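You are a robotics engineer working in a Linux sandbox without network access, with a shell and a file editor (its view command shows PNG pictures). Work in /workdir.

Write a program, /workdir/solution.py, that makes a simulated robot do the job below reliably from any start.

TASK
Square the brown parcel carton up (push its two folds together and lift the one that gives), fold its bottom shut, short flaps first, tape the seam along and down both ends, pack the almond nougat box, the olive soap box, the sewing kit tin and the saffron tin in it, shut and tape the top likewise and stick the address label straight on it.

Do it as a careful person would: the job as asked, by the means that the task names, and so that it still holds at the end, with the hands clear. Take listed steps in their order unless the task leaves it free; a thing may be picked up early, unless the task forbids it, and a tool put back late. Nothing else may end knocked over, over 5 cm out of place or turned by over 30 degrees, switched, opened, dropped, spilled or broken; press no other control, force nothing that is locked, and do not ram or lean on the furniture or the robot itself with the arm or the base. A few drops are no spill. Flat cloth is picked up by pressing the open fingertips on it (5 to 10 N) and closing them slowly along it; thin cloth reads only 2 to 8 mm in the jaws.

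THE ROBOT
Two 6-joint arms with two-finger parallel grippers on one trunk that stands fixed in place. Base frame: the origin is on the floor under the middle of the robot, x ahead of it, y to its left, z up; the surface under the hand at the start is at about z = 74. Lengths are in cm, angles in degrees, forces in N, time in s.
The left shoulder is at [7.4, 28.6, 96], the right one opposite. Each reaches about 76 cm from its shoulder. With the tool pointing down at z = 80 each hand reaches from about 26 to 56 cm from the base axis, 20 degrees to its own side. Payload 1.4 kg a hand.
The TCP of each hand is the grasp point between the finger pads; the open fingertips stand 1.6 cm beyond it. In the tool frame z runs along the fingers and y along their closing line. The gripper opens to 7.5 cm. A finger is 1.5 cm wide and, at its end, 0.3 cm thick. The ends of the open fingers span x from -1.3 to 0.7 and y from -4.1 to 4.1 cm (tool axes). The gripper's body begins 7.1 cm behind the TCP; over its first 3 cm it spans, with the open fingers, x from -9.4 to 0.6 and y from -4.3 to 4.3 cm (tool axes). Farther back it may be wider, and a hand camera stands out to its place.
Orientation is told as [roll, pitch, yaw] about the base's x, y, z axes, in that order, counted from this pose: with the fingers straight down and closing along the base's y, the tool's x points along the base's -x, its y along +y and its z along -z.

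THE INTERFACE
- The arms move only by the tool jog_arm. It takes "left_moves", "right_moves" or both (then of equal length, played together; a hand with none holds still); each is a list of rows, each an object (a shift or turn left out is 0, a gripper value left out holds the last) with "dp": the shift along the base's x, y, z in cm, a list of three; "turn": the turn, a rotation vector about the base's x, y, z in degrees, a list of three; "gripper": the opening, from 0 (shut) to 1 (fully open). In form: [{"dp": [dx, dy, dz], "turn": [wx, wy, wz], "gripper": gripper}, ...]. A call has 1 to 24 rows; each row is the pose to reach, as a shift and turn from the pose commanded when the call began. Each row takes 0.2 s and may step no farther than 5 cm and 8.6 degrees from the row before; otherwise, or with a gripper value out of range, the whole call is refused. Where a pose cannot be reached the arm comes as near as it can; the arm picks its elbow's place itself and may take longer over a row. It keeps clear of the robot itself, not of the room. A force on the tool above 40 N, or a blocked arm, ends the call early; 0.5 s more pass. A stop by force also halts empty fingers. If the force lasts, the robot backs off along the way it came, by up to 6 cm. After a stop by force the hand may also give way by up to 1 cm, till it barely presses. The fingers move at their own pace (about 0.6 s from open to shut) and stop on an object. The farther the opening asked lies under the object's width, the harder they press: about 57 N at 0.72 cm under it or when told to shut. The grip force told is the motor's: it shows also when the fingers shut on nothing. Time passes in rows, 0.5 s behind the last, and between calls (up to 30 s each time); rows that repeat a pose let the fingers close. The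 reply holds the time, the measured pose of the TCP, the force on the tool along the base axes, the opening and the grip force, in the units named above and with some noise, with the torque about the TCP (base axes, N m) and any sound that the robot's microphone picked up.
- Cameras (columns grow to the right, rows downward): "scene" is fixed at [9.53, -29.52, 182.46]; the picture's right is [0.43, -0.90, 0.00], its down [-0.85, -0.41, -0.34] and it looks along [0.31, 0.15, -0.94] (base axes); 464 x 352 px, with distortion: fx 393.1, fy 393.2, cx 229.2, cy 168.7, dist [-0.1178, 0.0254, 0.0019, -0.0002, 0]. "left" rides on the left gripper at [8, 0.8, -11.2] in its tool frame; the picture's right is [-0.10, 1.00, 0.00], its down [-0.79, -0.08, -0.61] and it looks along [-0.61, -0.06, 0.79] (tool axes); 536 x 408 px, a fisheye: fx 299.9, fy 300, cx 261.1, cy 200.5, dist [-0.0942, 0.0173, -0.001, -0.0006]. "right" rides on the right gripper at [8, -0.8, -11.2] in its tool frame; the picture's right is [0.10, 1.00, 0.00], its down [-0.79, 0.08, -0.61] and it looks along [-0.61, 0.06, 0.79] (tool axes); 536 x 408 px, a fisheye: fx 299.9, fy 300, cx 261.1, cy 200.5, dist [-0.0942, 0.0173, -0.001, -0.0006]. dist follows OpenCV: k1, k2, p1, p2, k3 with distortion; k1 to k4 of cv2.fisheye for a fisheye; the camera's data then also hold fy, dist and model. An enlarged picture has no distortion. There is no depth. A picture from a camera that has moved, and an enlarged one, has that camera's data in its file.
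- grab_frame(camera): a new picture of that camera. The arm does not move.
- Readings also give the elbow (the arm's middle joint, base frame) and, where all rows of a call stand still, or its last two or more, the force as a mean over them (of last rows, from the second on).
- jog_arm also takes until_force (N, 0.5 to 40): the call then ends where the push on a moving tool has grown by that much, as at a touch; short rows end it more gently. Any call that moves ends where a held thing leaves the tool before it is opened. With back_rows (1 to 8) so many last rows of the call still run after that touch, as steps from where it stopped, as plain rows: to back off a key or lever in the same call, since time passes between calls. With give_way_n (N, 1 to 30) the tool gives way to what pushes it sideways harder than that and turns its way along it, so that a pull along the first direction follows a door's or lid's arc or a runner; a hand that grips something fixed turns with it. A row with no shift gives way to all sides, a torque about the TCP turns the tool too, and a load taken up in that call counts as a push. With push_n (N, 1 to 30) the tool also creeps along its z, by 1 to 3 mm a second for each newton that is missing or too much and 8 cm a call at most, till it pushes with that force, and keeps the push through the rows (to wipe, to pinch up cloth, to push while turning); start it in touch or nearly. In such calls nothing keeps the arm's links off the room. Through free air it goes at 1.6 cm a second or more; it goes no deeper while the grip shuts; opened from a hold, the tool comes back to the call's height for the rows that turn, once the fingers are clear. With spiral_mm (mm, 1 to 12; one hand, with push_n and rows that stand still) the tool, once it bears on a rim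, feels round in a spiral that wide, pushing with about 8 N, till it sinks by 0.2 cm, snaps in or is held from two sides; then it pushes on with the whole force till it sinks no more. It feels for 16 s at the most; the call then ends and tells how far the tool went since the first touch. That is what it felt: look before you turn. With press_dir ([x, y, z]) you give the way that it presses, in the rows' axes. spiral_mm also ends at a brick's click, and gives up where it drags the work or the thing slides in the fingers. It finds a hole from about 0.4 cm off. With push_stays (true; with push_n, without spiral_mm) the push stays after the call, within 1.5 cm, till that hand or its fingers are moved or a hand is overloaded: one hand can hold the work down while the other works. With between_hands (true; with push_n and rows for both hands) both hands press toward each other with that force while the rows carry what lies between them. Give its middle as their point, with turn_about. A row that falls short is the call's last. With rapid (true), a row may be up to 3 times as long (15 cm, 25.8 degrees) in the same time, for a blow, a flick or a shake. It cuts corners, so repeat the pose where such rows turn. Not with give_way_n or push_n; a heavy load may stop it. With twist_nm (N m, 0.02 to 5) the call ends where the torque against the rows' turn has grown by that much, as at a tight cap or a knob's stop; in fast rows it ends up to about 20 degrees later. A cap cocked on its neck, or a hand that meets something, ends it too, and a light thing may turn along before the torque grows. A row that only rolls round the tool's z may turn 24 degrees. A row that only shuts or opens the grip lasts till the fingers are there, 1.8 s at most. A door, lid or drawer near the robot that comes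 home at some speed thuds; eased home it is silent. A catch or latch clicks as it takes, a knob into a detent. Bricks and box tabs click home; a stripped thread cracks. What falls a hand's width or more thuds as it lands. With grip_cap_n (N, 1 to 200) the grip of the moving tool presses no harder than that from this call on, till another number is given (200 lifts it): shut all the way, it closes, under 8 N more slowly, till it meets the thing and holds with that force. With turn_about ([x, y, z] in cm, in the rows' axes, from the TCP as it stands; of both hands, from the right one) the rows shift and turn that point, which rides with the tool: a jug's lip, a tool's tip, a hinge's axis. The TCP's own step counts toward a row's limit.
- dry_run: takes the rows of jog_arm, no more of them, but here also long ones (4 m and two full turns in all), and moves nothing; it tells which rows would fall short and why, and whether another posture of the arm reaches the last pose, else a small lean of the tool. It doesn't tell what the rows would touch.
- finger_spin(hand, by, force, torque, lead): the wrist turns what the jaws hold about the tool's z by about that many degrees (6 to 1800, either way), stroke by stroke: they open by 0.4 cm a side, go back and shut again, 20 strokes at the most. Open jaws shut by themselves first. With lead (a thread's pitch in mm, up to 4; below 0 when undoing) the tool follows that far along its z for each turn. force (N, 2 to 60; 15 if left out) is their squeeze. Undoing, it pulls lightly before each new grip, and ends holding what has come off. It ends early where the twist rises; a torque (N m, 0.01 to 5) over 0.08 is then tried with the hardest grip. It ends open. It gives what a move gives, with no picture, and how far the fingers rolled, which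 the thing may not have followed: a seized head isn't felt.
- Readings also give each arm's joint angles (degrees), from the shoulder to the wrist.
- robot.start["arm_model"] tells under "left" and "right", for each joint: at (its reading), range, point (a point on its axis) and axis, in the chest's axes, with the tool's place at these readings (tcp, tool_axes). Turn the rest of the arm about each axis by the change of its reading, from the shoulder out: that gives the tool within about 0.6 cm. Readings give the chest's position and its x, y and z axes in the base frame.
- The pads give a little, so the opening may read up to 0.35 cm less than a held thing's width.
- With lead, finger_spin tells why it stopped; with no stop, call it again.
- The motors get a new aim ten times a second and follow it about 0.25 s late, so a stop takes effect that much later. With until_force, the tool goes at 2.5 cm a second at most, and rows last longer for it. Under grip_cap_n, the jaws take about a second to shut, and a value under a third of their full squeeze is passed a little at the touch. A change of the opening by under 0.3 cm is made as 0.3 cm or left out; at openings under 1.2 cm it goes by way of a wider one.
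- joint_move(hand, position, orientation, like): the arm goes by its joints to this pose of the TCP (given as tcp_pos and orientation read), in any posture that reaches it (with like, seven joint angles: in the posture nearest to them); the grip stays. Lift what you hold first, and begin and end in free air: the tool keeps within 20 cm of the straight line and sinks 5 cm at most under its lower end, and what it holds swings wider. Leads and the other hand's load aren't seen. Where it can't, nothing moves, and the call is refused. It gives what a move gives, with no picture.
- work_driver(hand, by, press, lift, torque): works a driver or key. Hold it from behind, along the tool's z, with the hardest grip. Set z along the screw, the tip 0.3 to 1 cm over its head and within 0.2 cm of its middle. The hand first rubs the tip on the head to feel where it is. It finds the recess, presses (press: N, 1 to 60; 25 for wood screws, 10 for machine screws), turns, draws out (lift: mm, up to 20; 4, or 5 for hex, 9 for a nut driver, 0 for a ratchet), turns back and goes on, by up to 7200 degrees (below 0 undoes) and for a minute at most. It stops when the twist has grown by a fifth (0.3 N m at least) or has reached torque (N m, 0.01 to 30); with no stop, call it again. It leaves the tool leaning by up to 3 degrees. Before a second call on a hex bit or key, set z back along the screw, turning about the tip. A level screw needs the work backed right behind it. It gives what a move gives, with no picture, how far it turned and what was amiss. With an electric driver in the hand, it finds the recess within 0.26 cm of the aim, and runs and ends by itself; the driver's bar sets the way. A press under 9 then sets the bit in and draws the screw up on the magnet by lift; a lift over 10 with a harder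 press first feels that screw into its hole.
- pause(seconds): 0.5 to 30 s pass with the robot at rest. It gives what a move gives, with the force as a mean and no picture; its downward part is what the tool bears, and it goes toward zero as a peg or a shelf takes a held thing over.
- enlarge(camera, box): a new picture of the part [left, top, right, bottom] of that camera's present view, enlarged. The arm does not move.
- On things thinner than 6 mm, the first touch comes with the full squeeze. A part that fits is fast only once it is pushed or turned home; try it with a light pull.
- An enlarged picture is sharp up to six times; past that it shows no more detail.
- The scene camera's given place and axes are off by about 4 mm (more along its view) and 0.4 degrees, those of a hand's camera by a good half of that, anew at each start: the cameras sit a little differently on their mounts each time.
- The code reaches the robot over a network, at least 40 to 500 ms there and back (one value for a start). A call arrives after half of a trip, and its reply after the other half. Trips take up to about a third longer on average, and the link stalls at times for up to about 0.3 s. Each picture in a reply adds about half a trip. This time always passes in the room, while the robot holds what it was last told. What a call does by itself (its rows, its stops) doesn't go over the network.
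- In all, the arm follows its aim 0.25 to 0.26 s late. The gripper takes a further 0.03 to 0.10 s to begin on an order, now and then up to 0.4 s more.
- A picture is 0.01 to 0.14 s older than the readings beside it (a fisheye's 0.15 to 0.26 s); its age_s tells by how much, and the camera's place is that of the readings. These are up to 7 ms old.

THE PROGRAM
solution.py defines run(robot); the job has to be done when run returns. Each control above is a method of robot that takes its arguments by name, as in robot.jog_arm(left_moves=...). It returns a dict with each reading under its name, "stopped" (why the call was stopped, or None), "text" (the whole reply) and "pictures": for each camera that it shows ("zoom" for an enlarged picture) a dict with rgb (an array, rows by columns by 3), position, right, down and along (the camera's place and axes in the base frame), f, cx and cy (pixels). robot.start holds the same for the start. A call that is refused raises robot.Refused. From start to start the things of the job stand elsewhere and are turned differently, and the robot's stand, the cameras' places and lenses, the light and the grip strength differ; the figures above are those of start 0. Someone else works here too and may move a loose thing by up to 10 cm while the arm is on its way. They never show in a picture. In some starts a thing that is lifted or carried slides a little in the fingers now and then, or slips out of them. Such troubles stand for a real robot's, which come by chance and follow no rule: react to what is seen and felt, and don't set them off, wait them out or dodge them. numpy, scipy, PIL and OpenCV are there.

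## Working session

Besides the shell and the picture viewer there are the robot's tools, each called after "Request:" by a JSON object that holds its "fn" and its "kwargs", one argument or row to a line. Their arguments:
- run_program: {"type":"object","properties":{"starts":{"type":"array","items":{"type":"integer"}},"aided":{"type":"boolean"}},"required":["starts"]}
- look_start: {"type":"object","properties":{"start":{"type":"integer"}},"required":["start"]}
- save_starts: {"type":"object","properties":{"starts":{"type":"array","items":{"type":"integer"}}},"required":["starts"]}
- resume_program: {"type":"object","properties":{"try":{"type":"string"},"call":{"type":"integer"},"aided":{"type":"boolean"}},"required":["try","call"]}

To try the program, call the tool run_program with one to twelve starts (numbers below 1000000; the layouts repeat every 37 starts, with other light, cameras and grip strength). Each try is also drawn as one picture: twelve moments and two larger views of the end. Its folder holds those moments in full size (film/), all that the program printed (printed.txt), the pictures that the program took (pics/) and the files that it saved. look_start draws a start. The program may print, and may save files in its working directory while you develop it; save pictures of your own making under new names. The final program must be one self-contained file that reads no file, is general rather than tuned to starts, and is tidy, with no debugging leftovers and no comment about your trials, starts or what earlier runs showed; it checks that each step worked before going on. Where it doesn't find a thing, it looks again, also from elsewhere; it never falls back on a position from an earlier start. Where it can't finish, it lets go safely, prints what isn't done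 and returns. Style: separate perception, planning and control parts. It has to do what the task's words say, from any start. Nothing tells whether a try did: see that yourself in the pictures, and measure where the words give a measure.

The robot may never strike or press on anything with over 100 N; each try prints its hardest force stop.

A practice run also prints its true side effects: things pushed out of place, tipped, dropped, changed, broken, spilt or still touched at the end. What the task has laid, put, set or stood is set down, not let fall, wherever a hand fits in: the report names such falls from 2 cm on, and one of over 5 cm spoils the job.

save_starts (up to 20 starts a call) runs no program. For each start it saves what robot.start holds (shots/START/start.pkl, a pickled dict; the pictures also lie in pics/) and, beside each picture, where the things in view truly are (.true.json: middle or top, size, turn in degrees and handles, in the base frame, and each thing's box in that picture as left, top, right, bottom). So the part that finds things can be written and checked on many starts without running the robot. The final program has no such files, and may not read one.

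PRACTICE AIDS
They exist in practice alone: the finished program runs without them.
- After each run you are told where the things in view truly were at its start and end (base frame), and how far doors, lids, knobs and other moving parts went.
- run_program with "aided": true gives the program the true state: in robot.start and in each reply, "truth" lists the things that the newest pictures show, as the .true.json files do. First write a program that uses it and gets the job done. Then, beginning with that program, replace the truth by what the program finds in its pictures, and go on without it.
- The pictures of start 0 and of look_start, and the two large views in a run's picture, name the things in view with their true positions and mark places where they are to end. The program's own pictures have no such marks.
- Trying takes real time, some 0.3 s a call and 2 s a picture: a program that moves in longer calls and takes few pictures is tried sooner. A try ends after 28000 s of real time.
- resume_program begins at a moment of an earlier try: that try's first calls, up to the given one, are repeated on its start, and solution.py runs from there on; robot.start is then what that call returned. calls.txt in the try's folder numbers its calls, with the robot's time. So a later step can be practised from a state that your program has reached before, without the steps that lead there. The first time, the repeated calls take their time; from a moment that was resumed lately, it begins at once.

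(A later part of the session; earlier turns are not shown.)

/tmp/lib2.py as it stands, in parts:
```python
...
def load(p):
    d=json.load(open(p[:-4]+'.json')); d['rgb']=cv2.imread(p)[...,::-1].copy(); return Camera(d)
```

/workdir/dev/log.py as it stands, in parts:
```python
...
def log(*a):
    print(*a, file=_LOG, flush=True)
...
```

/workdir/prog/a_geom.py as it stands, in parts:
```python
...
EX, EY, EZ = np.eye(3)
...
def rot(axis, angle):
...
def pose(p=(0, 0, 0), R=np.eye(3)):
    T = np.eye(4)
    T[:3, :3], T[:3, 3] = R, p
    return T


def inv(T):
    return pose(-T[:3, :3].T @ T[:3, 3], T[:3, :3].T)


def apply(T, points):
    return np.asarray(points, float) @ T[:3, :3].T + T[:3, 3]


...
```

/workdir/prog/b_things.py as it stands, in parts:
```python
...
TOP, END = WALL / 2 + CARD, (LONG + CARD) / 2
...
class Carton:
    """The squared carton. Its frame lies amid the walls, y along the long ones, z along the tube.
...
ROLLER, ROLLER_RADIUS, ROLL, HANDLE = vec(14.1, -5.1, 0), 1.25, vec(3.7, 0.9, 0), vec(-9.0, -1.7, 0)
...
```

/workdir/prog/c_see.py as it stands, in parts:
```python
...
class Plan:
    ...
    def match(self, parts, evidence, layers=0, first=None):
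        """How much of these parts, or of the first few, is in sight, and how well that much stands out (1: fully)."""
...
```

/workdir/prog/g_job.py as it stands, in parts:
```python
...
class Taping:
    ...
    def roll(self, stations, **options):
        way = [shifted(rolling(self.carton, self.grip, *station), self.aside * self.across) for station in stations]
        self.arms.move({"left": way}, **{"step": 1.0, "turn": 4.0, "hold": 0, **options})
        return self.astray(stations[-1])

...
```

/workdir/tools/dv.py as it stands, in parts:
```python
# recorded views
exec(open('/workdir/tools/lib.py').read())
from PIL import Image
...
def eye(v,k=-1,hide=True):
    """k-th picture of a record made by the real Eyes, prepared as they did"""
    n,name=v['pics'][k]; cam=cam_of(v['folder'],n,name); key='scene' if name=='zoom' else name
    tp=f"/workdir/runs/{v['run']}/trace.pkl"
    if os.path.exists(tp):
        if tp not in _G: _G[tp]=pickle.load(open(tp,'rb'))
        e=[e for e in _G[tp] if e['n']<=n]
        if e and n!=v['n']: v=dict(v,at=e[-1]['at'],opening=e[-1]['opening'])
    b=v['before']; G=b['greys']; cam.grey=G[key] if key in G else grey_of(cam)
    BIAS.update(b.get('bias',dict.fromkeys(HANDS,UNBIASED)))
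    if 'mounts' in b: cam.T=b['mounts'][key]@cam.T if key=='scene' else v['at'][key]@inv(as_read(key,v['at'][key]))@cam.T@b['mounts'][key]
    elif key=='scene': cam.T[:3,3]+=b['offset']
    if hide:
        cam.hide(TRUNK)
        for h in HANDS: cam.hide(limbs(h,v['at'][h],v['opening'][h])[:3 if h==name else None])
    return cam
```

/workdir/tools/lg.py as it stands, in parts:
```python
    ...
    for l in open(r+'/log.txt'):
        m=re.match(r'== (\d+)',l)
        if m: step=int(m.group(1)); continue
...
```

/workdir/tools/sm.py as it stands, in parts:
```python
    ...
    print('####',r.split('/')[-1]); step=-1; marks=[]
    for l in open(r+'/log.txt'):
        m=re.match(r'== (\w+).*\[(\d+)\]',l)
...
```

View /workdir/v/m.png

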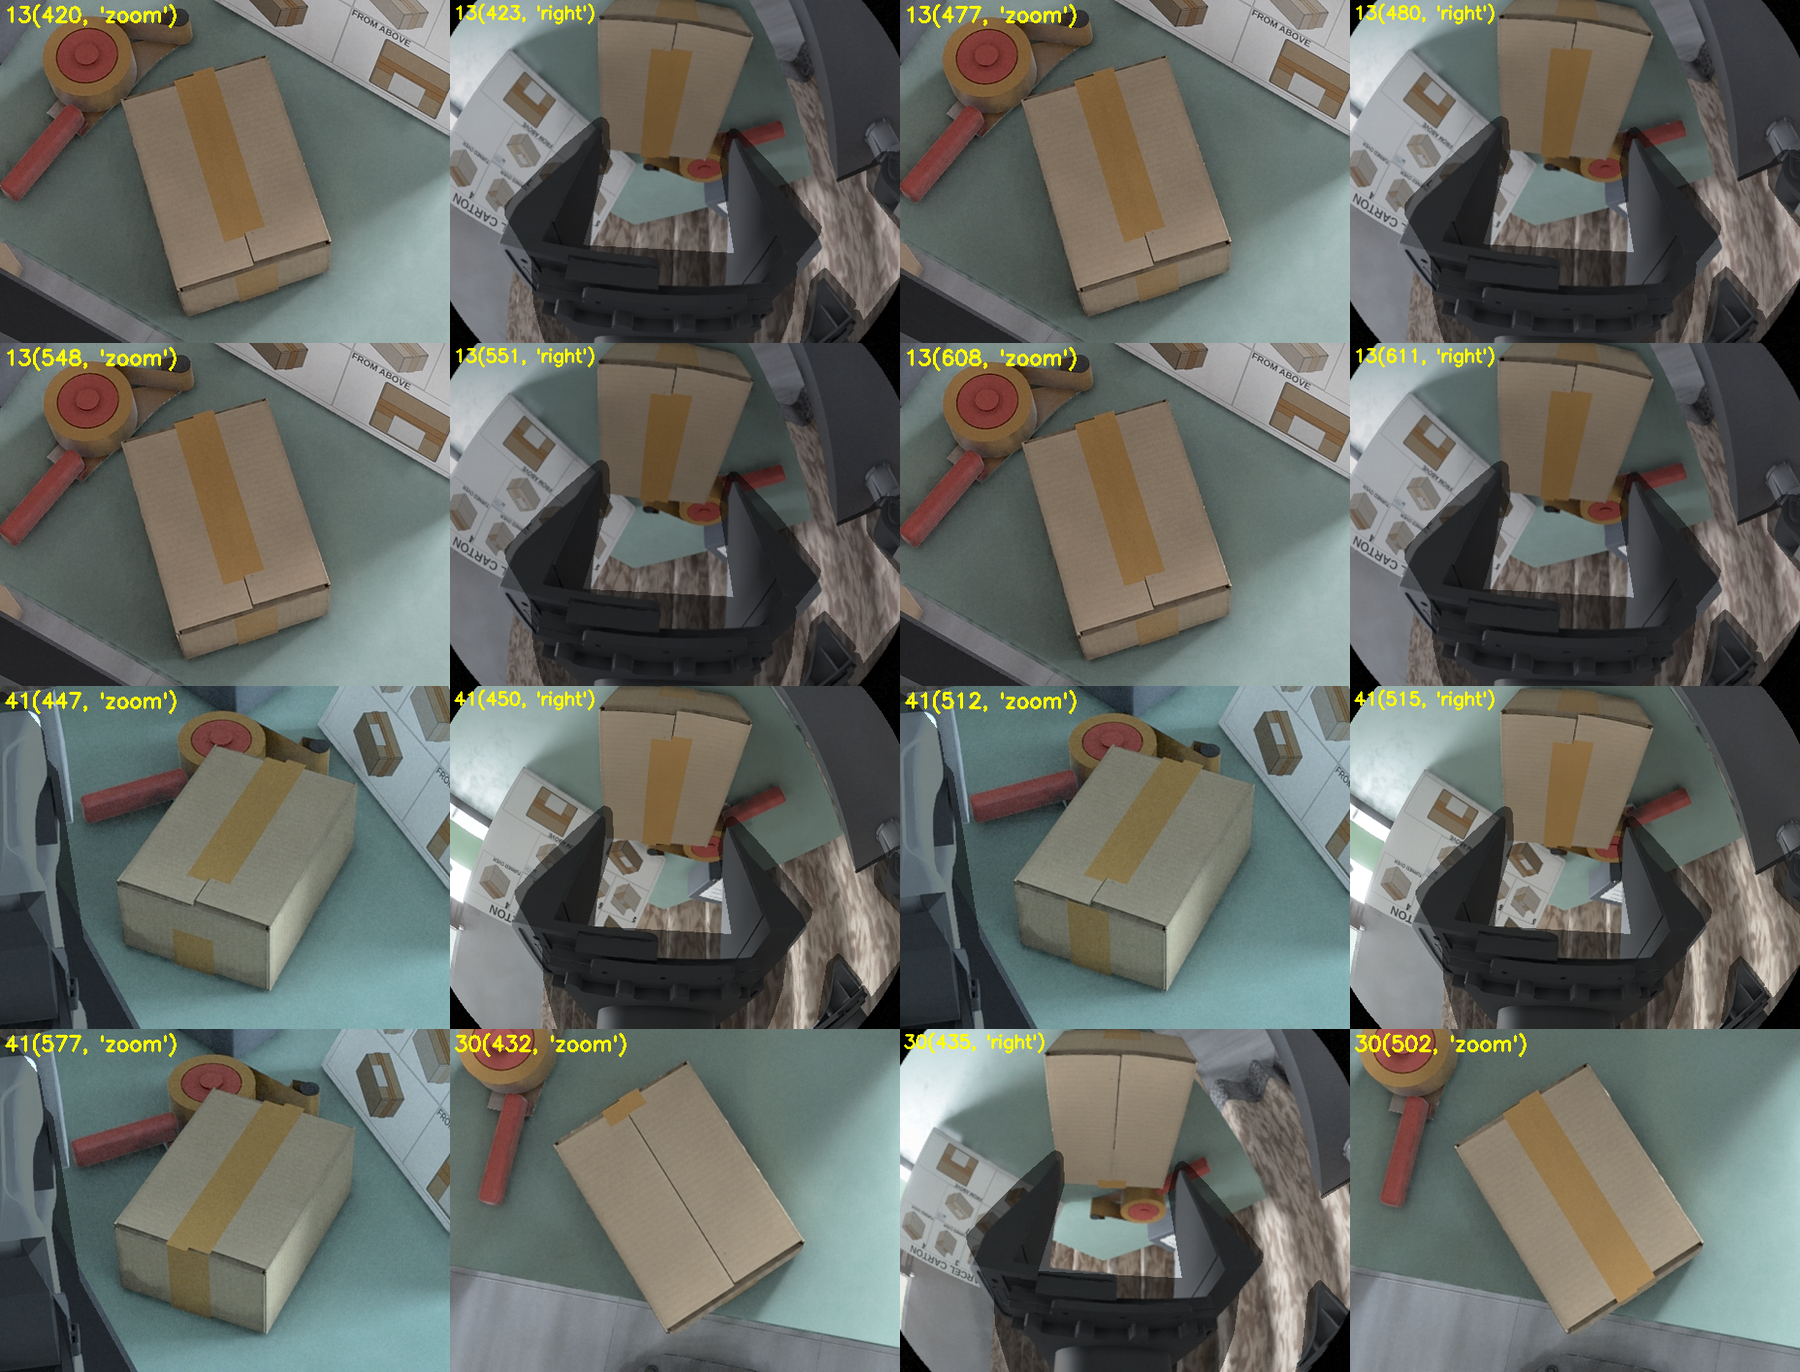

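```bash
cd /workdir; export OMP_NUM_THREADS=1; sed -n '/^def seam_station/,/^class Workplace/p' prog/d_strokes.py; sed -n '/^def rollrep/,/^[a-z]/p' dev/log.py | head -40; sed -n '71,116p' prog/e_control.py
```

```text
def seam_station(carton, along, drop, face, tilt, force=0.0, off=0.0):
    """Gun pose with the roller on the seam's line, and the force with which it presses there."""
    ahead = -carton.T[:3, 1]
    normal = cosd(face) * EZ + sind(face) * ahead
    centre = apply(carton.T, (0, -along, TOP - drop)) + (ROLLER_RADIUS + off) * normal
    x, y = -cosd(tilt) * EZ - sind(tilt) * ahead, -cosd(tilt) * ahead + sind(tilt) * EZ
    return pose(centre, np.column_stack([x, y, np.cross(x, y)])) @ pose(-ROLLER), -force * normal


def rolling(carton, grip, *station):
    """Command for the left hand, which holds the gun with this grip, to press the roller on at a station."""
    gun, push = seam_station(carton, *station)
    return exerting("left", gun @ grip, [(GUN_WEIGHT * EZ, apply(gun, GUN_MIDDLE)), (push, apply(gun, ROLLER))])


def seam_hold(carton, along, style, force=0.0, off=0.0):
    """Command for the open right hand to press both long flaps down."""
    turn, lean = style
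    R = rot(carton.T[:3, 0], lean) @ down(carton.yaw + 90 + turn)
    return pushing("right", apply(carton.T, (0, -along, TOP + off)), R, -EZ, force)


def edge_hold(carton, along, R, force=0.0, off=0.0):
    """Command for the shut right hand to hold the carton down beside the tape."""
    return pushing("right", apply(carton.T, (SHORT / 2 - 2, -along, TOP + off)), R, -EZ, force)


# Edge holds (along, orientation) with the hand so flat that the right elbow stays out of the gun's way
FLAT_HOLDS = [(along, down(35, lean, 65)) for along, lean in ((0, 25), (7, 35), (-4, 25), (7, 25), (3, 25))]


def gun_arm(grip):
    return Body("left", HANDLE_WIDTH, placed(inv(grip), GUN_BODY), tips=False)


def gun_sweep(carton, grip, stations):
    """Balls of the left arm and the gun at these stations, and of the arm as it is commanded there."""
    gun, bare = gun_arm(grip), Body("left", HANDLE_WIDTH)
    return np.vstack([gun.at(seam_station(carton, *station)[0] @ grip) for station in stations]
                     + [bare.at(rolling(carton, grip, *station)) for station in stations])


def plan_taping(room, carton, grip):
    """How the right hand holds the shut carton for the first and for the last leg of the tape."""
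    first, last = (Obstacles(room.blocks(("carton",)), gun_sweep(carton, grip, leg)) for leg in (FIRST_LEG, LAST_LEG))
    options = [(abs(along - 3) / 8 + abs(lean - 30) / 80 + abs(turn) / 400, (along, (turn, lean)))
               for along in (1, 3, 5, 7) for lean in (0, 15, 30, 45) for turn in (0, 180)]
    seam = best_of(Body("right", 7.5), options, lambda hold: [
        (seam_hold(carton, *hold, force, off), first) for force, off in ((0, 8), (0, 0), (12, 0))])[0]
    options = [(cost + abs(along) / 12, (along, R)) for along in (0, -4, 4, 7) for cost, R in tool_options(20, 20, 45)]
    edge = best_of(Body("right"), options + [(0.5, hold) for hold in FLAT_HOLDS], lambda hold: [
        (edge_hold(carton, *hold, force, off), last) for force, off in ((0, 3), (0, 0), (12, 0))], 2.0)[0]
    return seam, edge


def plan_last_wall(room, carton, grip):
    """Stations to leave the top, to line up and to press, with the gun more upright if the wrist is short of room."""
    spare = margin(gun_arm(grip), [(seam_station(carton, *DOWN_LAST_WALL[-1])[0] @ grip, Obstacles(room.things["trunk"]))])
    ease = np.clip(0.4 - spare, 0, 1)
    leaving = [(*station[:5], station[5] * (1 - ease / 2)) for station in (*OFF_TOP, BEFORE_LAST)]
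    return leaving[:-1], leaving[-1], [(*station[:3], station[3] - 4 * ease, *station[4:]) for station in DOWN_LAST_WALL]


class Workplace:
def rollrep(a, tag, grip=None):
    a.look('scene'); T = a.truth(); s = ''; a.pics.pop()
    tc = true_carton(T, a.room.carton); C = a.room.carton if tc is None else a.room.carton.moved(tc[0])
    if 'red tape gun' in T:
        G = inv(C.T) @ true_gun(T, a.at('left')[:3, 1]); r = apply(G, ROLLER)
        s = f's {-r[1]:.1f} n {r[0]:.1f} z {r[2] - TOP:.1f} g {math.degrees(math.asin(G[1, 0])):.0f} side {math.degrees(math.asin(G[0, 0])):.0f}'
    if grip is not None:
        G = inv(a.room.carton.T) @ a.at('left') @ inv(grip); r = apply(G, ROLLER)
        s += f' | read s {-r[1]:.1f} n {r[0]:.1f} z {r[2] - TOP:.1f} g {math.degrees(math.asin(G[1, 0])):.0f} side {math.degrees(math.asin(G[0, 0])):.0f}'
    log(f'  [{a.n}]', tag, s, '| box', None if tc is None else np.round(tc[0] - a.room.carton.place, 1)[:3], None if tc is None else [tc[2].get(k) for k in ('near', 'far')], *a.heard)
if globals().get('ROLLREP', False):
    def bearing(self, hand, T, loads=()):
        """The command that holds the hand at T with what it carries, and with these further loads."""
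        carried = [] if self.weight[hand] is None else [(self.weight[hand][0] * EZ, apply(T, self.weight[hand][1]))]
        return exerting(hand, T, carried + list(loads))

    def play(self, rows, grip=None, **options):
        """Send rows of poses, as many for each hand. Returns None, or why the arms stopped short."""
        for first in range(0, len(next(iter(rows.values()))), 24):
            moves = {}
            for hand, poses in rows.items():
                A, *read = (as_read(hand, T) for T in (self.aim[hand], *poses[first:first + 24]))
                jaws = {"gripper": grip[hand] / 7.5} if grip and hand in grip else {}
                moves[hand + "_moves"] = [dict(dp=(T - A)[:3, 3].tolist(), turn=rotvec((T @ inv(A))[:3, :3]).tolist(), **jaws)
                                          for T in read]
            reply = self.call("jog_arm", **moves, **options)
            stop = reply["stopped"] or next((key for key in reply if "out of reach" in key), None)
            for hand, poses in rows.items():
                self.aim[hand] = self.bearing(hand, self.at(hand)) if stop else poses[first:first + 24][-1]
            if stop:
                return stop
        return None

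    def move(self, ways, step=3.0, turn=6.0, hold=1, grip=None, **options):
        """Go through way points, a list for each hand, on straight lines and in step with each other."""
        rows = {hand: [] for hand in ways}
        last = {hand: self.aim[hand] for hand in ways}
        for k in range(max(len(way) for way in ways.values())):
            goal = {hand: within_reach(hand, way[min(k, len(way) - 1)]) for hand, way in ways.items()}
            count = max(1, *(math.ceil(max(d / step, a / turn) - 1e-6) for d, a in
                             (apart(last[hand], goal[hand]) for hand in ways)))
            for hand in ways:
                rows[hand] += [blend(last[hand], goal[hand], (i + 1) / count) for i in range(count)]
            last = goal
        return self.play({hand: rows[hand] + [last[hand]] * hold for hand in ways}, grip, **options)

    def grip(self, hand, opening, force=200, hold=2):
        self.move({hand: [self.aim[hand]]}, hold=hold, grip={hand: opening}, grip_cap_n=force)

    def holds(self, hand, width):
        """Whether the jaws stand as they would on a thing this wide."""
        return max(width - 0.45, width / 2) < self.opening(hand) < width + 0.45

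    def carrying(self, hand, balls=None, weight=None):
        """Note the shape and the weight (N, and where it acts) of what a hand has taken up, or that it is empty."""
        self.held[hand], self.weight[hand] = balls, weight
```

```bash
cd /workdir; export OMP_NUM_THREADS=1; cat > /tmp/g4.py <<'E'
import glob,re,pickle
exec(open('/workdir/tools/lib.py').read())
for run in sorted(glob.glob('/workdir/runs/14[6-9]_*')+glob.glob('/workdir/runs/153_*')):
    try: L=open(run+'/log.txt').read().split('\n')
    except: continue
    TR=pickle.load(open(run+'/trace.pkl','rb')); ph={e['n']:e for e in TR}
    cur=[];step=0
    for l in L:
        m=re.match(r'== (\d+)',l)
        if m: step=m.group(1)
        m=re.search(r'\[(\d+)\] sight_roller read err \[(.*?)\] seen err (.*?) true n (\S+)',l)
        if m:
            n=int(m.group(1)); e=ph.get(n-1) or ph.get(n-2); p=e['phase'] if e else ''
            cur.append((('|' if 'lay' not in p and 'run' not in p else '')+m.group(4)+('?' if 'None' in m.group(3) or '[' not in m.group(3) else '')))
            c=e['room']['carton'][0] if e else None
        m=re.search(r'seam_covered close=False (\w+)',l)
        if m:
            print(run.split('/')[-1].replace('start',''),step,np.round(c[:3]).astype(int).tolist(),' '.join(cur),'OK' if m.group(1)=='True' else 'BAD'); cur=[]
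E
python3 /tmp/g4.py
```

```text
147_31 3 [42, -5, -55] |3.4 |-1.1 |0.3 -0.2 -0.9 OK
147_4 3 [40, -3, -50] |1.4 |0.2 |0.9 -0.2 -0.3 OK
147_4 10 [37, -2, -50] |1.2 |0.2 |0.5 -0.5 -0.8 BAD
147_4 10 [37, -2, -51] |1.7 |0.6 |0.2 -0.6 -0.7 BAD
147_4 10 [37, -2, -51] |0.1 |0.2 |0.2 -0.1 -0.4 BAD
147_4 10 [37, -2, -51] |1.8 |0.3 |-0.1 -0.7 -0.4 BAD
147_9 3 [42, -3, -55] |2.6 |0.6 |0.2 -0.0 -1.0 OK
147_9 10 [42, -1, -52] |-0.7 |0.0 |0.2 -0.2? -0.9? OK
148_13 3 [41, 5, -45] |2.2 |-0.1 |-0.2 -0.7 -0.6 OK
148_16 3 [42, 3, -47] |0.3 |0.3 |0.4 -0.1 -0.4 OK
148_16 10 [41, 5, -47] |0.1 |0.1 |0.3 0.0 -0.8 OK
148_23 3 [42, 2, -50] |2.4 |-0.1 |-0.1 -0.3 -0.6 OK
148_23 10 [41, 4, -49] |0.6 |-0.3 |-0.1 -0.0 -0.7 OK
148_26 3 [42, 1, -54] |0.9 |0.4 |0.5 -0.2 -0.5 OK
148_26 10 [41, 2, -51] |0.4 |0.2 |0.4 -0.2 -0.3 OK
148_27 3 [41, -2, -54] |2.5 |0.0 |0.1 -0.3 -1.1 OK
148_27 10 [41, 0, -50] |2.9 |0.1 |0.4 -0.6 -1.0 OK
148_32 3 [41, 3, -47] |0.5 |0.3 |0.3 -0.2 -0.5 OK
148_32 10 [41, 4, -50] |0.3 |0.4 |0.3 -0.1 -0.9 OK
148_33 3 [42, 3, -49] |1.6 |0.4 |0.1 -0.4 -1.1 OK
148_33 10 [40, 7, -45] |0.5 |-0.0 |0.3 -0.2 -0.9 OK
148_34 3 [40, 6, -45] |2.8 |0.3 |0.7 -0.2 -0.1 OK
148_34 10 [39, 6, -43] |0.8 |0.4 |0.3 -0.1 -0.3 BAD
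148_34 10 [40, 6, -43] |0.8 |0.3 |0.2 -0.3 -0.5 BAD
148_34 10 [40, 6, -43] |0.9 |0.5 |0.3 0.2 -0.1 OK
148_41 3 [40, -3, -53] |2.9 |0.2 |0.6 -0.5 -1.3 OK
148_41 10 [36, -2, -52] |2.6 |0.2 |-0.0 -1.7 -1.9? BAD
148_41 10 [36, -2, -52] |2.3 |0.3 |-0.2 -1.3 -0.8? BAD
148_41 10 [37, -2, -52] |2.4 |0.1 |-0.2 -1.2 -0.5? BAD
148_41 10 [37, -2, -52] |2.7 |0.3 |0.1 -1.1 -0.9? BAD
148_6 3 [44, -1, -54] |-0.7 |0.1 |0.4 -0.2 -0.6 OK
148_6 10 [42, 0, -55] |2.8 |0.2 |0.3 -0.4 -0.8 OK
148_68 3 [41, -5, -58] |-0.0 |-0.0 |0.4 -0.3 -0.5 OK
149_14 3 [43, 6, -46] |2.3 |0.3 |0.2 |0.4 -0.6 -1.3 OK
149_14 10 [40, 6, -39] |3.1 |0.5 BAD
149_14 10 [40, 7, -40] |3.0 |0.6 |0.2 |0.1 -0.9 -0.8 OK
149_17 3 [44, -5, -54] |1.2 |-0.3 |-0.1 -0.5 -0.9 OK
149_17 10 [45, -4, -59] |0.5 |-0.4 |-0.1 -0.6 -1.1 OK
149_18 3 [41, 3, -47] |-0.8 |0.2 |0.3 -0.1 -0.5 OK
149_18 10 [40, 7, -43] |-0.0 |0.1 |-0.2 -0.4 -0.6 BAD
149_18 10 [40, 7, -43] |-0.2 |0.1 |0.1 -0.3 -0.6 OK
149_19 3 [42, 3, -49] |2.3 |0.2 |0.5 -0.4 -0.6 OK
149_19 10 [40, 5, -45] |2.2 |0.4 |0.5 -0.3 -0.8 OK
149_2 3 [41, 2, -48] |0.0 |-0.1 |0.3 -0.7 -1.3 OK
149_2 10 [41, 2, -46] |1.1 |0.1 |-0.1 -0.7 -1.1 OK
149_20 3 [41, 7, -50] |2.1 |0.8 |0.6? -0.5? -0.8 OK
149_20 10 [39, 5, -44] |2.5? |2.7? |2.4 2.6 3.1? BAD
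149_21 3 [41, 2, -48] |2.4 |0.2 |1.1 -0.1 -0.6 OK
149_21 10 [41, 2, -51] |2.2 |0.0 |0.2 -0.2 -0.6 OK
149_28 3 [44, 3, -47] |-5.4 |-2.1 BAD
149_3 3 [44, 4, -48] |1.4 |0.8 |0.8 -0.4 -0.3 OK
149_5 3 [42, 3, -49] |3.0 |-0.0 |0.8 -0.4 -0.7 OK
149_5 10 [41, 3, -46] |4.1 |0.3 |0.4 -0.6 -1.0 OK
149_68 3 [41, -5, -57] |1.9 |-0.0 |0.7 -0.0 -0.7 OK
149_68 10 [41, -5, -61] |2.2 |0.3 |0.5 -0.3 -0.9 OK
149_7 3 [42, 3, -46] |0.2 |-0.0 |0.4 -0.2 -0.5 OK
153_0 3 [42, 4, -48] |3.1 |0.1 |0.5 -0.5 -0.9 OK
153_0 10 [41, 2, -50] |2.3 |0.1 |0.2 -0.4 -1.1 OK
153_10 3 [40, 2, -47] |0.7 |0.4 |0.5 -0.5 -0.6 OK
153_13 3 [42, 5, -45] |1.8 |0.0 |0.1 -0.4 -0.9 OK
153_13 10 [38, 8, -43] |1.6 |-0.0 |0.3 |-0.2 -1.1 -1.8 BAD
153_13 10 [38, 8, -43] |2.6 |-0.1 BAD
153_13 10 [38, 8, -43] |2.1 |-0.1 |-0.7 -0.8 -1.2 BAD
153_13 10 [38, 8, -43] |1.1 |-0.1 BAD
153_24 3 [42, 5, -45] |0.3 |-0.3 |0.4 -0.1 -0.5 OK
153_24 10 [40, 5, -47] |-0.2 |-0.3 |0.5 -0.3 -0.5 OK
153_25 3 [41, 2, -51] |3.4 |0.0 |0.3 -0.6 -0.9 OK
153_25 10 [41, 4, -47] |4.0 |0.4 |0.1 |1.0 -0.8 -1.2 OK
153_28 3 [44, 3, -47] |0.2 |-0.2 |-0.0 -0.4 -0.7 OK
153_30 3 [44, 3, -53] |2.9 |-0.0 |0.5 -0.5 -1.1 OK
153_30 10 [43, 3, -47] |3.8 |0.3 BAD
153_30 10 [43, 3, -47] |0.6 |0.2 |0.4 |0.4 -0.8 -1.1 OK
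153_41 3 [40, -4, -51] |2.7 |0.1 |0.1 -0.8 -1.2 OK
153_41 10 [37, -2, -50] |3.0 |0.3 |-0.7 -1.0 -0.6? BAD
153_41 10 [37, -3, -52] |3.2 |0.4 |-0.1 -1.3 -0.9? BAD
153_41 10 [37, -3, -52] |2.6 |0.2 |-0.0 -1.5 -1.0? OK
153_7 3 [43, 3, -48] |0.5 |0.0 |0.5 -0.5 -1.0 OK
153_7 10 [42, 2, -49] |-0.2 |-0.4 |0.3 -0.2 -0.8 OK
153_71 3 [40, 5, -44] |1.7 |0.3 |0.4 -0.5 -1.0 OK
```

```bash
cd /workdir; export OMP_NUM_THREADS=1; cat > tools/roll.py <<'E'
exec(open('/workdir/tools/lib.py').read())
# roll.py run first last : roller by readings, with the true grip of the nearest log line
import re
run='/workdir/runs/'+sys.argv[1]; TR=pickle.load(open(run+'/trace.pkl','rb')); a,b=int(sys.argv[2]),int(sys.argv[3])
G=None
for l in open(run+'/log.txt'):
    m=re.search(r'\[(\d+)\] gun_grip \[(.*?)\] (\S+) true',l)
    if m and int(m.group(1))<=a+2: G=pose(eval(m.group(2)),rot(EY,float(m.group(3))))
for e in TR:
    if a<=e['n']<=b:
        C=inv(Carton(*e['room']['carton']).T); s=f"[{e['n']}] {e['phase'].split('/')[-2][:10]:10}"
        for T in (e['at']['left'],e['aim']['left']):
            g=C@T@inv(G); r=apply(g,ROLLER); s+=f" | s {-r[1]:5.1f} n {r[0]:4.1f} z {r[2]-TOP:4.1f} g {math.degrees(math.asin(g[1,0])):3.0f} side {math.degrees(math.asin(g[0,0])):3.0f} head {math.degrees(math.atan2(g[1,2],g[0,2])):3.0f}"
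        print(s,'F',np.round(C[:3,:3]@e['F']['left']).astype(int).tolist(),'R',np.round(apply(C@e['at']['right'],(0,0,1.6))-(0,0,TOP),1).tolist())
E
python3 tools/roll.py 153_start30 403 412; echo; python3 tools/roll.py 153_start13 448 457; echo;  python3 tools/roll.py 153_start13 583 591; echo; python3 tools/roll.py 153_start13 376 404; echo;  python3 tools/roll.py 153_start24 372 392
```

```text
[403] first_wall | s -16.9 n  0.2 z  3.9 g -40 side   0 head   0 | s -16.9 n  0.6 z  5.9 g -39 side   2 head   0 F [-1, -2, -4] R [-0.1, -3.5, -0.1]
[406] line_up    | s -16.3 n -0.2 z -5.0 g -41 side  -0 head   0 | s -16.6 n  0.5 z -3.4 g -40 side   1 head  -0 F [0, 0, -4] R [-0.1, -3.5, -0.1]
[407] first_wall | s -13.1 n -0.8 z -5.4 g -45 side  -2 head  -1 | s  -8.8 n -2.0 z -1.8 g -52 side  -6 head  -7 F [0, 7, -4] R [-0.1, -3.5, -0.1]
[408] lay        | s -13.2 n -0.7 z -0.8 g -45 side  -2 head  -1 | s  -9.0 n -2.0 z  3.4 g -51 side  -6 head  -7 F [-1, 3, -5] R [-0.2, -3.5, -0.1]
[409] mount_top  | s -11.1 n -0.0 z  2.9 g -33 side  -1 head  -0 | s -11.4 n  1.1 z  5.0 g -31 side   2 head  -0 F [0, 1, -4] R [-0.1, -3.5, -0.1]
[410] mount_top  | s -13.1 n  0.1 z -0.0 g -28 side  -0 head   0 | s -13.0 n  0.3 z -0.3 g -27 side  -0 head  -0 F [0, 0, -1] R [-0.2, -3.5, -0.1]
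[411] lay        | s -12.7 n  0.0 z -2.2 g  -9 side   0 head   7 | s  -4.7 n -0.1 z  0.1 g -19 side  -1 head  -0 F [2, 9, -4] R [-0.2, -3.5, -0.1]
[412] withdraw   | s -13.1 n -0.0 z  9.2 g  -3 side  -1 head  -0 | s -14.6 n  2.0 z 12.8 g   2 side   5 head  -0 F [4, 4, -3] R [-0.2, -3.5, -0.1]

[450] line_up    | s -16.3 n -0.3 z -4.7 g -40 side  -0 head  -0 | s -16.5 n  0.3 z -3.8 g -40 side   1 head  -0 F [1, 0, -3] R [0.0, -5.9, -0.5]
[451] line_up    | s -16.2 n -0.1 z -4.9 g -40 side  -0 head  -0 | s -16.5 n  0.6 z -3.8 g -40 side   1 head  -0 F [-1, -1, -4] R [0.0, -5.9, -0.5]
[452] first_wall | s -13.6 n -0.5 z -5.1 g -43 side  -1 head  -1 | s  -8.8 n -2.1 z -1.8 g -53 side  -6 head  -7 F [0, 8, -4] R [0.0, -5.9, -0.5]
[453] lay        | s -13.6 n -0.5 z -0.3 g -44 side  -1 head  -1 | s  -9.3 n -2.0 z  3.4 g -52 side  -6 head  -7 F [-1, 3, -6] R [0.0, -5.9, -0.5]
[454] mount_top  | s -11.3 n -0.0 z  3.2 g -33 side  -1 head  -0 | s -11.8 n  0.9 z  4.7 g -31 side   1 head  -0 F [-1, 0, -5] R [0.0, -5.9, -0.5]
[455] mount_top  | s -13.7 n -0.0 z -0.3 g -27 side  -1 head   0 | s -13.7 n  0.6 z -0.1 g -27 side   0 head  -0 F [1, 2, -2] R [0.0, -5.9, -0.5]
[456] lay        | s -13.1 n  0.7 z -0.8 g  -7 side   1 head   7 | s  -5.4 n  0.2 z  0.5 g -18 side  -1 head  -0 F [3, 10, -2] R [0.0, -6.0, -0.5]
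[457] withdraw   | s -13.0 n  0.1 z  9.9 g  -2 side  -1 head  -0 | s -14.9 n  2.0 z 12.7 g   3 side   4 head  -0 F [-1, -1, -6] R [0.0, -5.9, -0.5]

[585] line_up    | s -16.2 n -0.1 z -5.0 g -40 side   0 head  -0 | s -16.6 n  0.6 z -3.8 g -40 side   1 head   0 F [1, 4, -6] R [0.1, -6.1, -0.5]
[586] first_wall | s -13.5 n -0.7 z -5.3 g -43 side  -1 head  -1 | s  -9.0 n -1.9 z -2.1 g -53 side  -5 head  -6 F [0, 8, -4] R [0.1, -6.1, -0.5]
[587] lay        | s -13.5 n -0.6 z -0.4 g -44 side  -1 head  -1 | s  -9.5 n -1.9 z  3.1 g -52 side  -5 head  -6 F [0, 4, -7] R [0.1, -6.1, -0.5]
[588] mount_top  | s -11.1 n  0.1 z  3.1 g -33 side  -0 head  -0 | s -11.7 n  1.1 z  4.7 g -31 side   2 head   0 F [1, 4, -3] R [0.1, -6.1, -0.5]
[589] mount_top  | s -13.6 n  0.2 z -0.2 g -26 side   0 head   0 | s -13.4 n  0.4 z -0.2 g -27 side   0 head  -0 F [1, 3, -3] R [0.1, -6.1, -0.5]
[590] lay        | s -12.8 n  0.6 z -1.0 g  -7 side   2 head   6 | s  -5.2 n  0.1 z  0.4 g -18 side  -0 head  -0 F [1, 9, -4] R [0.1, -6.1, -0.5]
[591] withdraw   | s -12.9 n  0.2 z  9.6 g  -2 side  -0 head  -0 | s -14.6 n  1.9 z 12.6 g   3 side   4 head   0 F [-2, 0, -7] R [0.1, -6.1, -0.5]

[378] line_up    | s -16.3 n  0.0 z -4.9 g -40 side   0 head   0 | s -16.6 n  0.6 z -3.8 g -40 side   1 head   0 F [0, -1, -4] R [0.1, -4.2, -0.4]
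[379] first_wall | s -13.6 n -0.5 z -5.1 g -44 side  -0 head  -0 | s  -9.0 n -2.0 z -2.0 g -53 side  -6 head  -6 F [0, 6, -2] R [0.1, -4.2, -0.4]
[380] lay        | s -13.4 n -0.5 z  0.1 g -45 side  -1 head  -1 | s  -9.7 n -1.9 z  3.2 g -52 side  -5 head  -6 F [-1, 2, -5] R [0.1, -4.2, -0.4]
[381] mount_top  | s -11.4 n -0.0 z  3.5 g -33 side  -0 head  -0 | s -11.8 n  0.9 z  4.7 g -31 side   2 head   0 F [1, 2, -4] R [0.0, -4.2, -0.4]
[382] mount_top  | s -13.8 n -0.1 z -0.6 g -27 side  -0 head   0 | s -13.6 n  0.3 z -0.1 g -27 side   0 head  -0 F [0, 2, -3] R [0.0, -4.2, -0.4]
[383] first_wall | s -16.9 n  0.2 z  3.7 g -39 side   0 head   0 | s -17.1 n  0.7 z  4.9 g -39 side   1 head   0 F [-1, -1, -4] R [0.0, -4.2, -0.4]
[386] line_up    | s -16.6 n  0.1 z -5.2 g -40 side   0 head  -0 | s -16.9 n  0.9 z -4.1 g -40 side   1 head   0 F [0, 0, -3] R [0.0, -4.2, -0.4]
[387] first_wall | s -13.6 n -0.2 z -5.3 g -44 side  -1 head  -1 | s  -9.4 n -1.6 z -2.5 g -53 side  -5 head  -6 F [0, 7, -4] R [0.0, -4.2, -0.4]
[388] lay        | s -13.6 n -0.3 z -0.6 g -44 side  -1 head  -1 | s  -9.7 n -1.6 z  2.7 g -52 side  -5 head  -6 F [-1, 3, -6] R [0.0, -4.2, -0.4]
[389] mount_top  | s -10.7 n  0.1 z  2.9 g -33 side   0 head   0 | s -11.2 n  1.1 z  4.3 g -31 side   2 head   0 F [2, 2, -5] R [0.0, -4.2, -0.4]
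[390] mount_top  | s -11.7 n  0.0 z  0.9 g -30 side   0 head  -0 | s -13.0 n  0.4 z -0.5 g -27 side   0 head  -0 F [-1, 1, 3] R [0.0, -4.2, -0.4]
[391] lay        | s  -4.9 n  0.0 z  0.9 g -20 side  -0 head   0 | s  -5.5 n  0.2 z  0.1 g -18 side  -0 head  -0 F [0, -1, -2] R [0.0, -4.2, -0.4]
[392] tape_seam  | s  -4.8 n  0.1 z  0.9 g -20 side  -0 head   0 | s  -5.5 n  0.2 z  0.1 g -18 side  -0 head  -0 F [1, 2, 0] R [-0.0, -2.6, 3.3]
[393] tape_seam  | s  -4.8 n  0.1 z  0.9 g -20 side  -0 head   0 | s  -5.5 n  0.2 z  0.1 g -18 side  -0 head  -0 F [1, 1, 0] R [7.1, -0.2, -0.6]
[395] lay        | s   1.7 n -0.7 z  1.0 g   6 side  -2 head   0 | s   2.0 n -1.3 z -0.2 g   5 side  -3 head  -0 F [1, 2, 0] R [7.1, -0.2, -0.6]
[397] lay        | s   7.8 n -1.3 z  0.9 g  37 side  -3 head   1 | s   9.0 n -0.3 z  0.7 g  35 side  -2 head   1 F [-2, 2, -2] R [7.1, -0.2, -0.6]
[399] lay        | s  12.2 n  0.5 z  0.8 g  43 side  -1 head  -1 | s  12.9 n  1.6 z  1.4 g  42 side   0 head  -0 F [-2, 2, -1] R [7.1, -0.2, -0.6]
[400] last_wall  | s  14.9 n  1.5 z  2.1 g  42 side   1 head  -1 | s  15.5 n  2.7 z  3.5 g  40 side   3 head  -1 F [-2, 3, -3] R [7.1, -0.2, -0.6]
[401] line_up    | s  15.1 n  1.6 z -1.0 g  41 side   1 head  -1 | s  15.5 n  2.8 z -0.1 g  40 side   3 head  -1 F [-1, 0, -2] R [7.1, -0.2, -0.6]
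[402] line_up    | s  15.2 n  0.4 z -1.4 g  42 side   1 head  -1 | s  15.5 n  1.4 z -0.1 g  40 side   3 head  -1 F [1, 0, -4] R [7.1, -0.2, -0.6]
[403] lay        | s  13.0 n  0.2 z -4.4 g  47 side   1 head  -0 | s   7.4 n -1.8 z -2.5 g  57 side  -5 head   5 F [0, -3, -1] R [7.1, -0.2, -0.6]
[404] last_wall  | s  15.7 n  0.3 z  9.1 g  16 side   1 head  -1 | s  16.6 n  2.3 z 12.1 g  13 side   6 head  -0 F [-3, 2, -8] R [7.1, -0.2, -0.5]

[374] line_up    | s -16.1 n -0.0 z -5.2 g -41 side  -0 head  -0 | s -16.7 n  0.9 z -3.5 g -40 side   2 head   0 F [0, -1, -3] R [0.0, -3.8, -0.2]
[375] line_up    | s -16.0 n  0.1 z -5.3 g -41 side  -0 head  -0 | s -16.7 n  1.2 z -3.5 g -40 side   2 head   0 F [-1, -2, -3] R [0.0, -3.8, -0.2]
[376] first_wall | s -13.4 n -0.2 z -5.5 g -45 side  -1 head  -0 | s  -9.2 n -1.2 z -2.1 g -52 side  -5 head  -6 F [0, 5, -5] R [0.0, -3.8, -0.2]
[377] lay        | s -13.4 n -0.0 z -0.9 g -45 side  -1 head  -0 | s  -9.6 n -1.1 z  3.0 g -51 side  -5 head  -6 F [0, 3, -6] R [0.0, -3.8, -0.2]
[378] mount_top  | s -11.1 n  0.2 z  2.8 g -34 side  -0 head   0 | s -11.7 n  1.4 z  4.9 g -31 side   3 head   0 F [1, 2, -4] R [0.0, -3.8, -0.2]
[379] mount_top  | s -11.8 n  0.0 z  0.9 g -31 side  -0 head  -0 | s -13.1 n  0.6 z -0.1 g -27 side   0 head  -0 F [-3, -4, 2] R [0.0, -3.8, -0.3]
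[380] lay        | s  -4.4 n  0.5 z  1.1 g -21 side   0 head   1 | s  -4.9 n  0.3 z  0.3 g -18 side  -0 head  -0 F [1, 3, 1] R [0.0, -3.8, -0.3]
[381] tape_seam  | s  -4.4 n  0.5 z  1.1 g -21 side   0 head   1 | s  -4.9 n  0.3 z  0.3 g -18 side  -0 head  -0 F [0, 3, 1] R [0.1, -2.5, 3.0]
[382] tape_seam  | s  -4.4 n  0.5 z  1.1 g -21 side   0 head   1 | s  -4.9 n  0.3 z  0.3 g -18 side  -0 head  -0 F [2, 1, 1] R [7.0, 0.0, -0.6]
[384] lay        | s   1.9 n -0.3 z  1.1 g   6 side  -1 head   1 | s   2.6 n -1.5 z -0.3 g   5 side  -3 head  -0 F [1, 2, 2] R [7.0, 0.0, -0.6]
[386] lay        | s   8.3 n -0.5 z  0.9 g  37 side  -1 head   0 | s   9.3 n -0.6 z  0.3 g  35 side  -2 head   0 F [0, 2, 0] R [7.0, 0.0, -0.6]
[388] lay        | s  11.8 n -0.4 z  1.0 g  44 side  -2 head   1 | s  13.2 n  0.5 z  1.0 g  42 side  -0 head   0 F [-1, 1, 0] R [7.0, 0.0, -0.6]
[389] last_wall  | s  15.4 n  0.7 z  1.5 g  41 side   0 head  -0 | s  15.8 n  2.1 z  3.9 g  40 side   3 head   0 F [0, 0, -5] R [7.0, 0.0, -0.6]
[390] line_up    | s  15.6 n  0.7 z -1.7 g  41 side  -0 head   0 | s  15.9 n  2.2 z  0.3 g  40 side   3 head   0 F [0, 0, -2] R [7.0, 0.0, -0.6]
[391] line_up    | s  15.5 n -0.1 z -2.1 g  41 side  -0 head   0 | s  15.9 n  1.3 z  0.3 g  40 side   3 head   0 F [3, -1, -4] R [7.0, 0.0, -0.6]
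[392] lay        | s  13.4 n -0.3 z -5.1 g  47 side  -1 head   1 | s   8.0 n -1.9 z -2.3 g  56 side  -5 head   6 F [-1, -4, -2] R [7.0, 0.0, -0.5]
```

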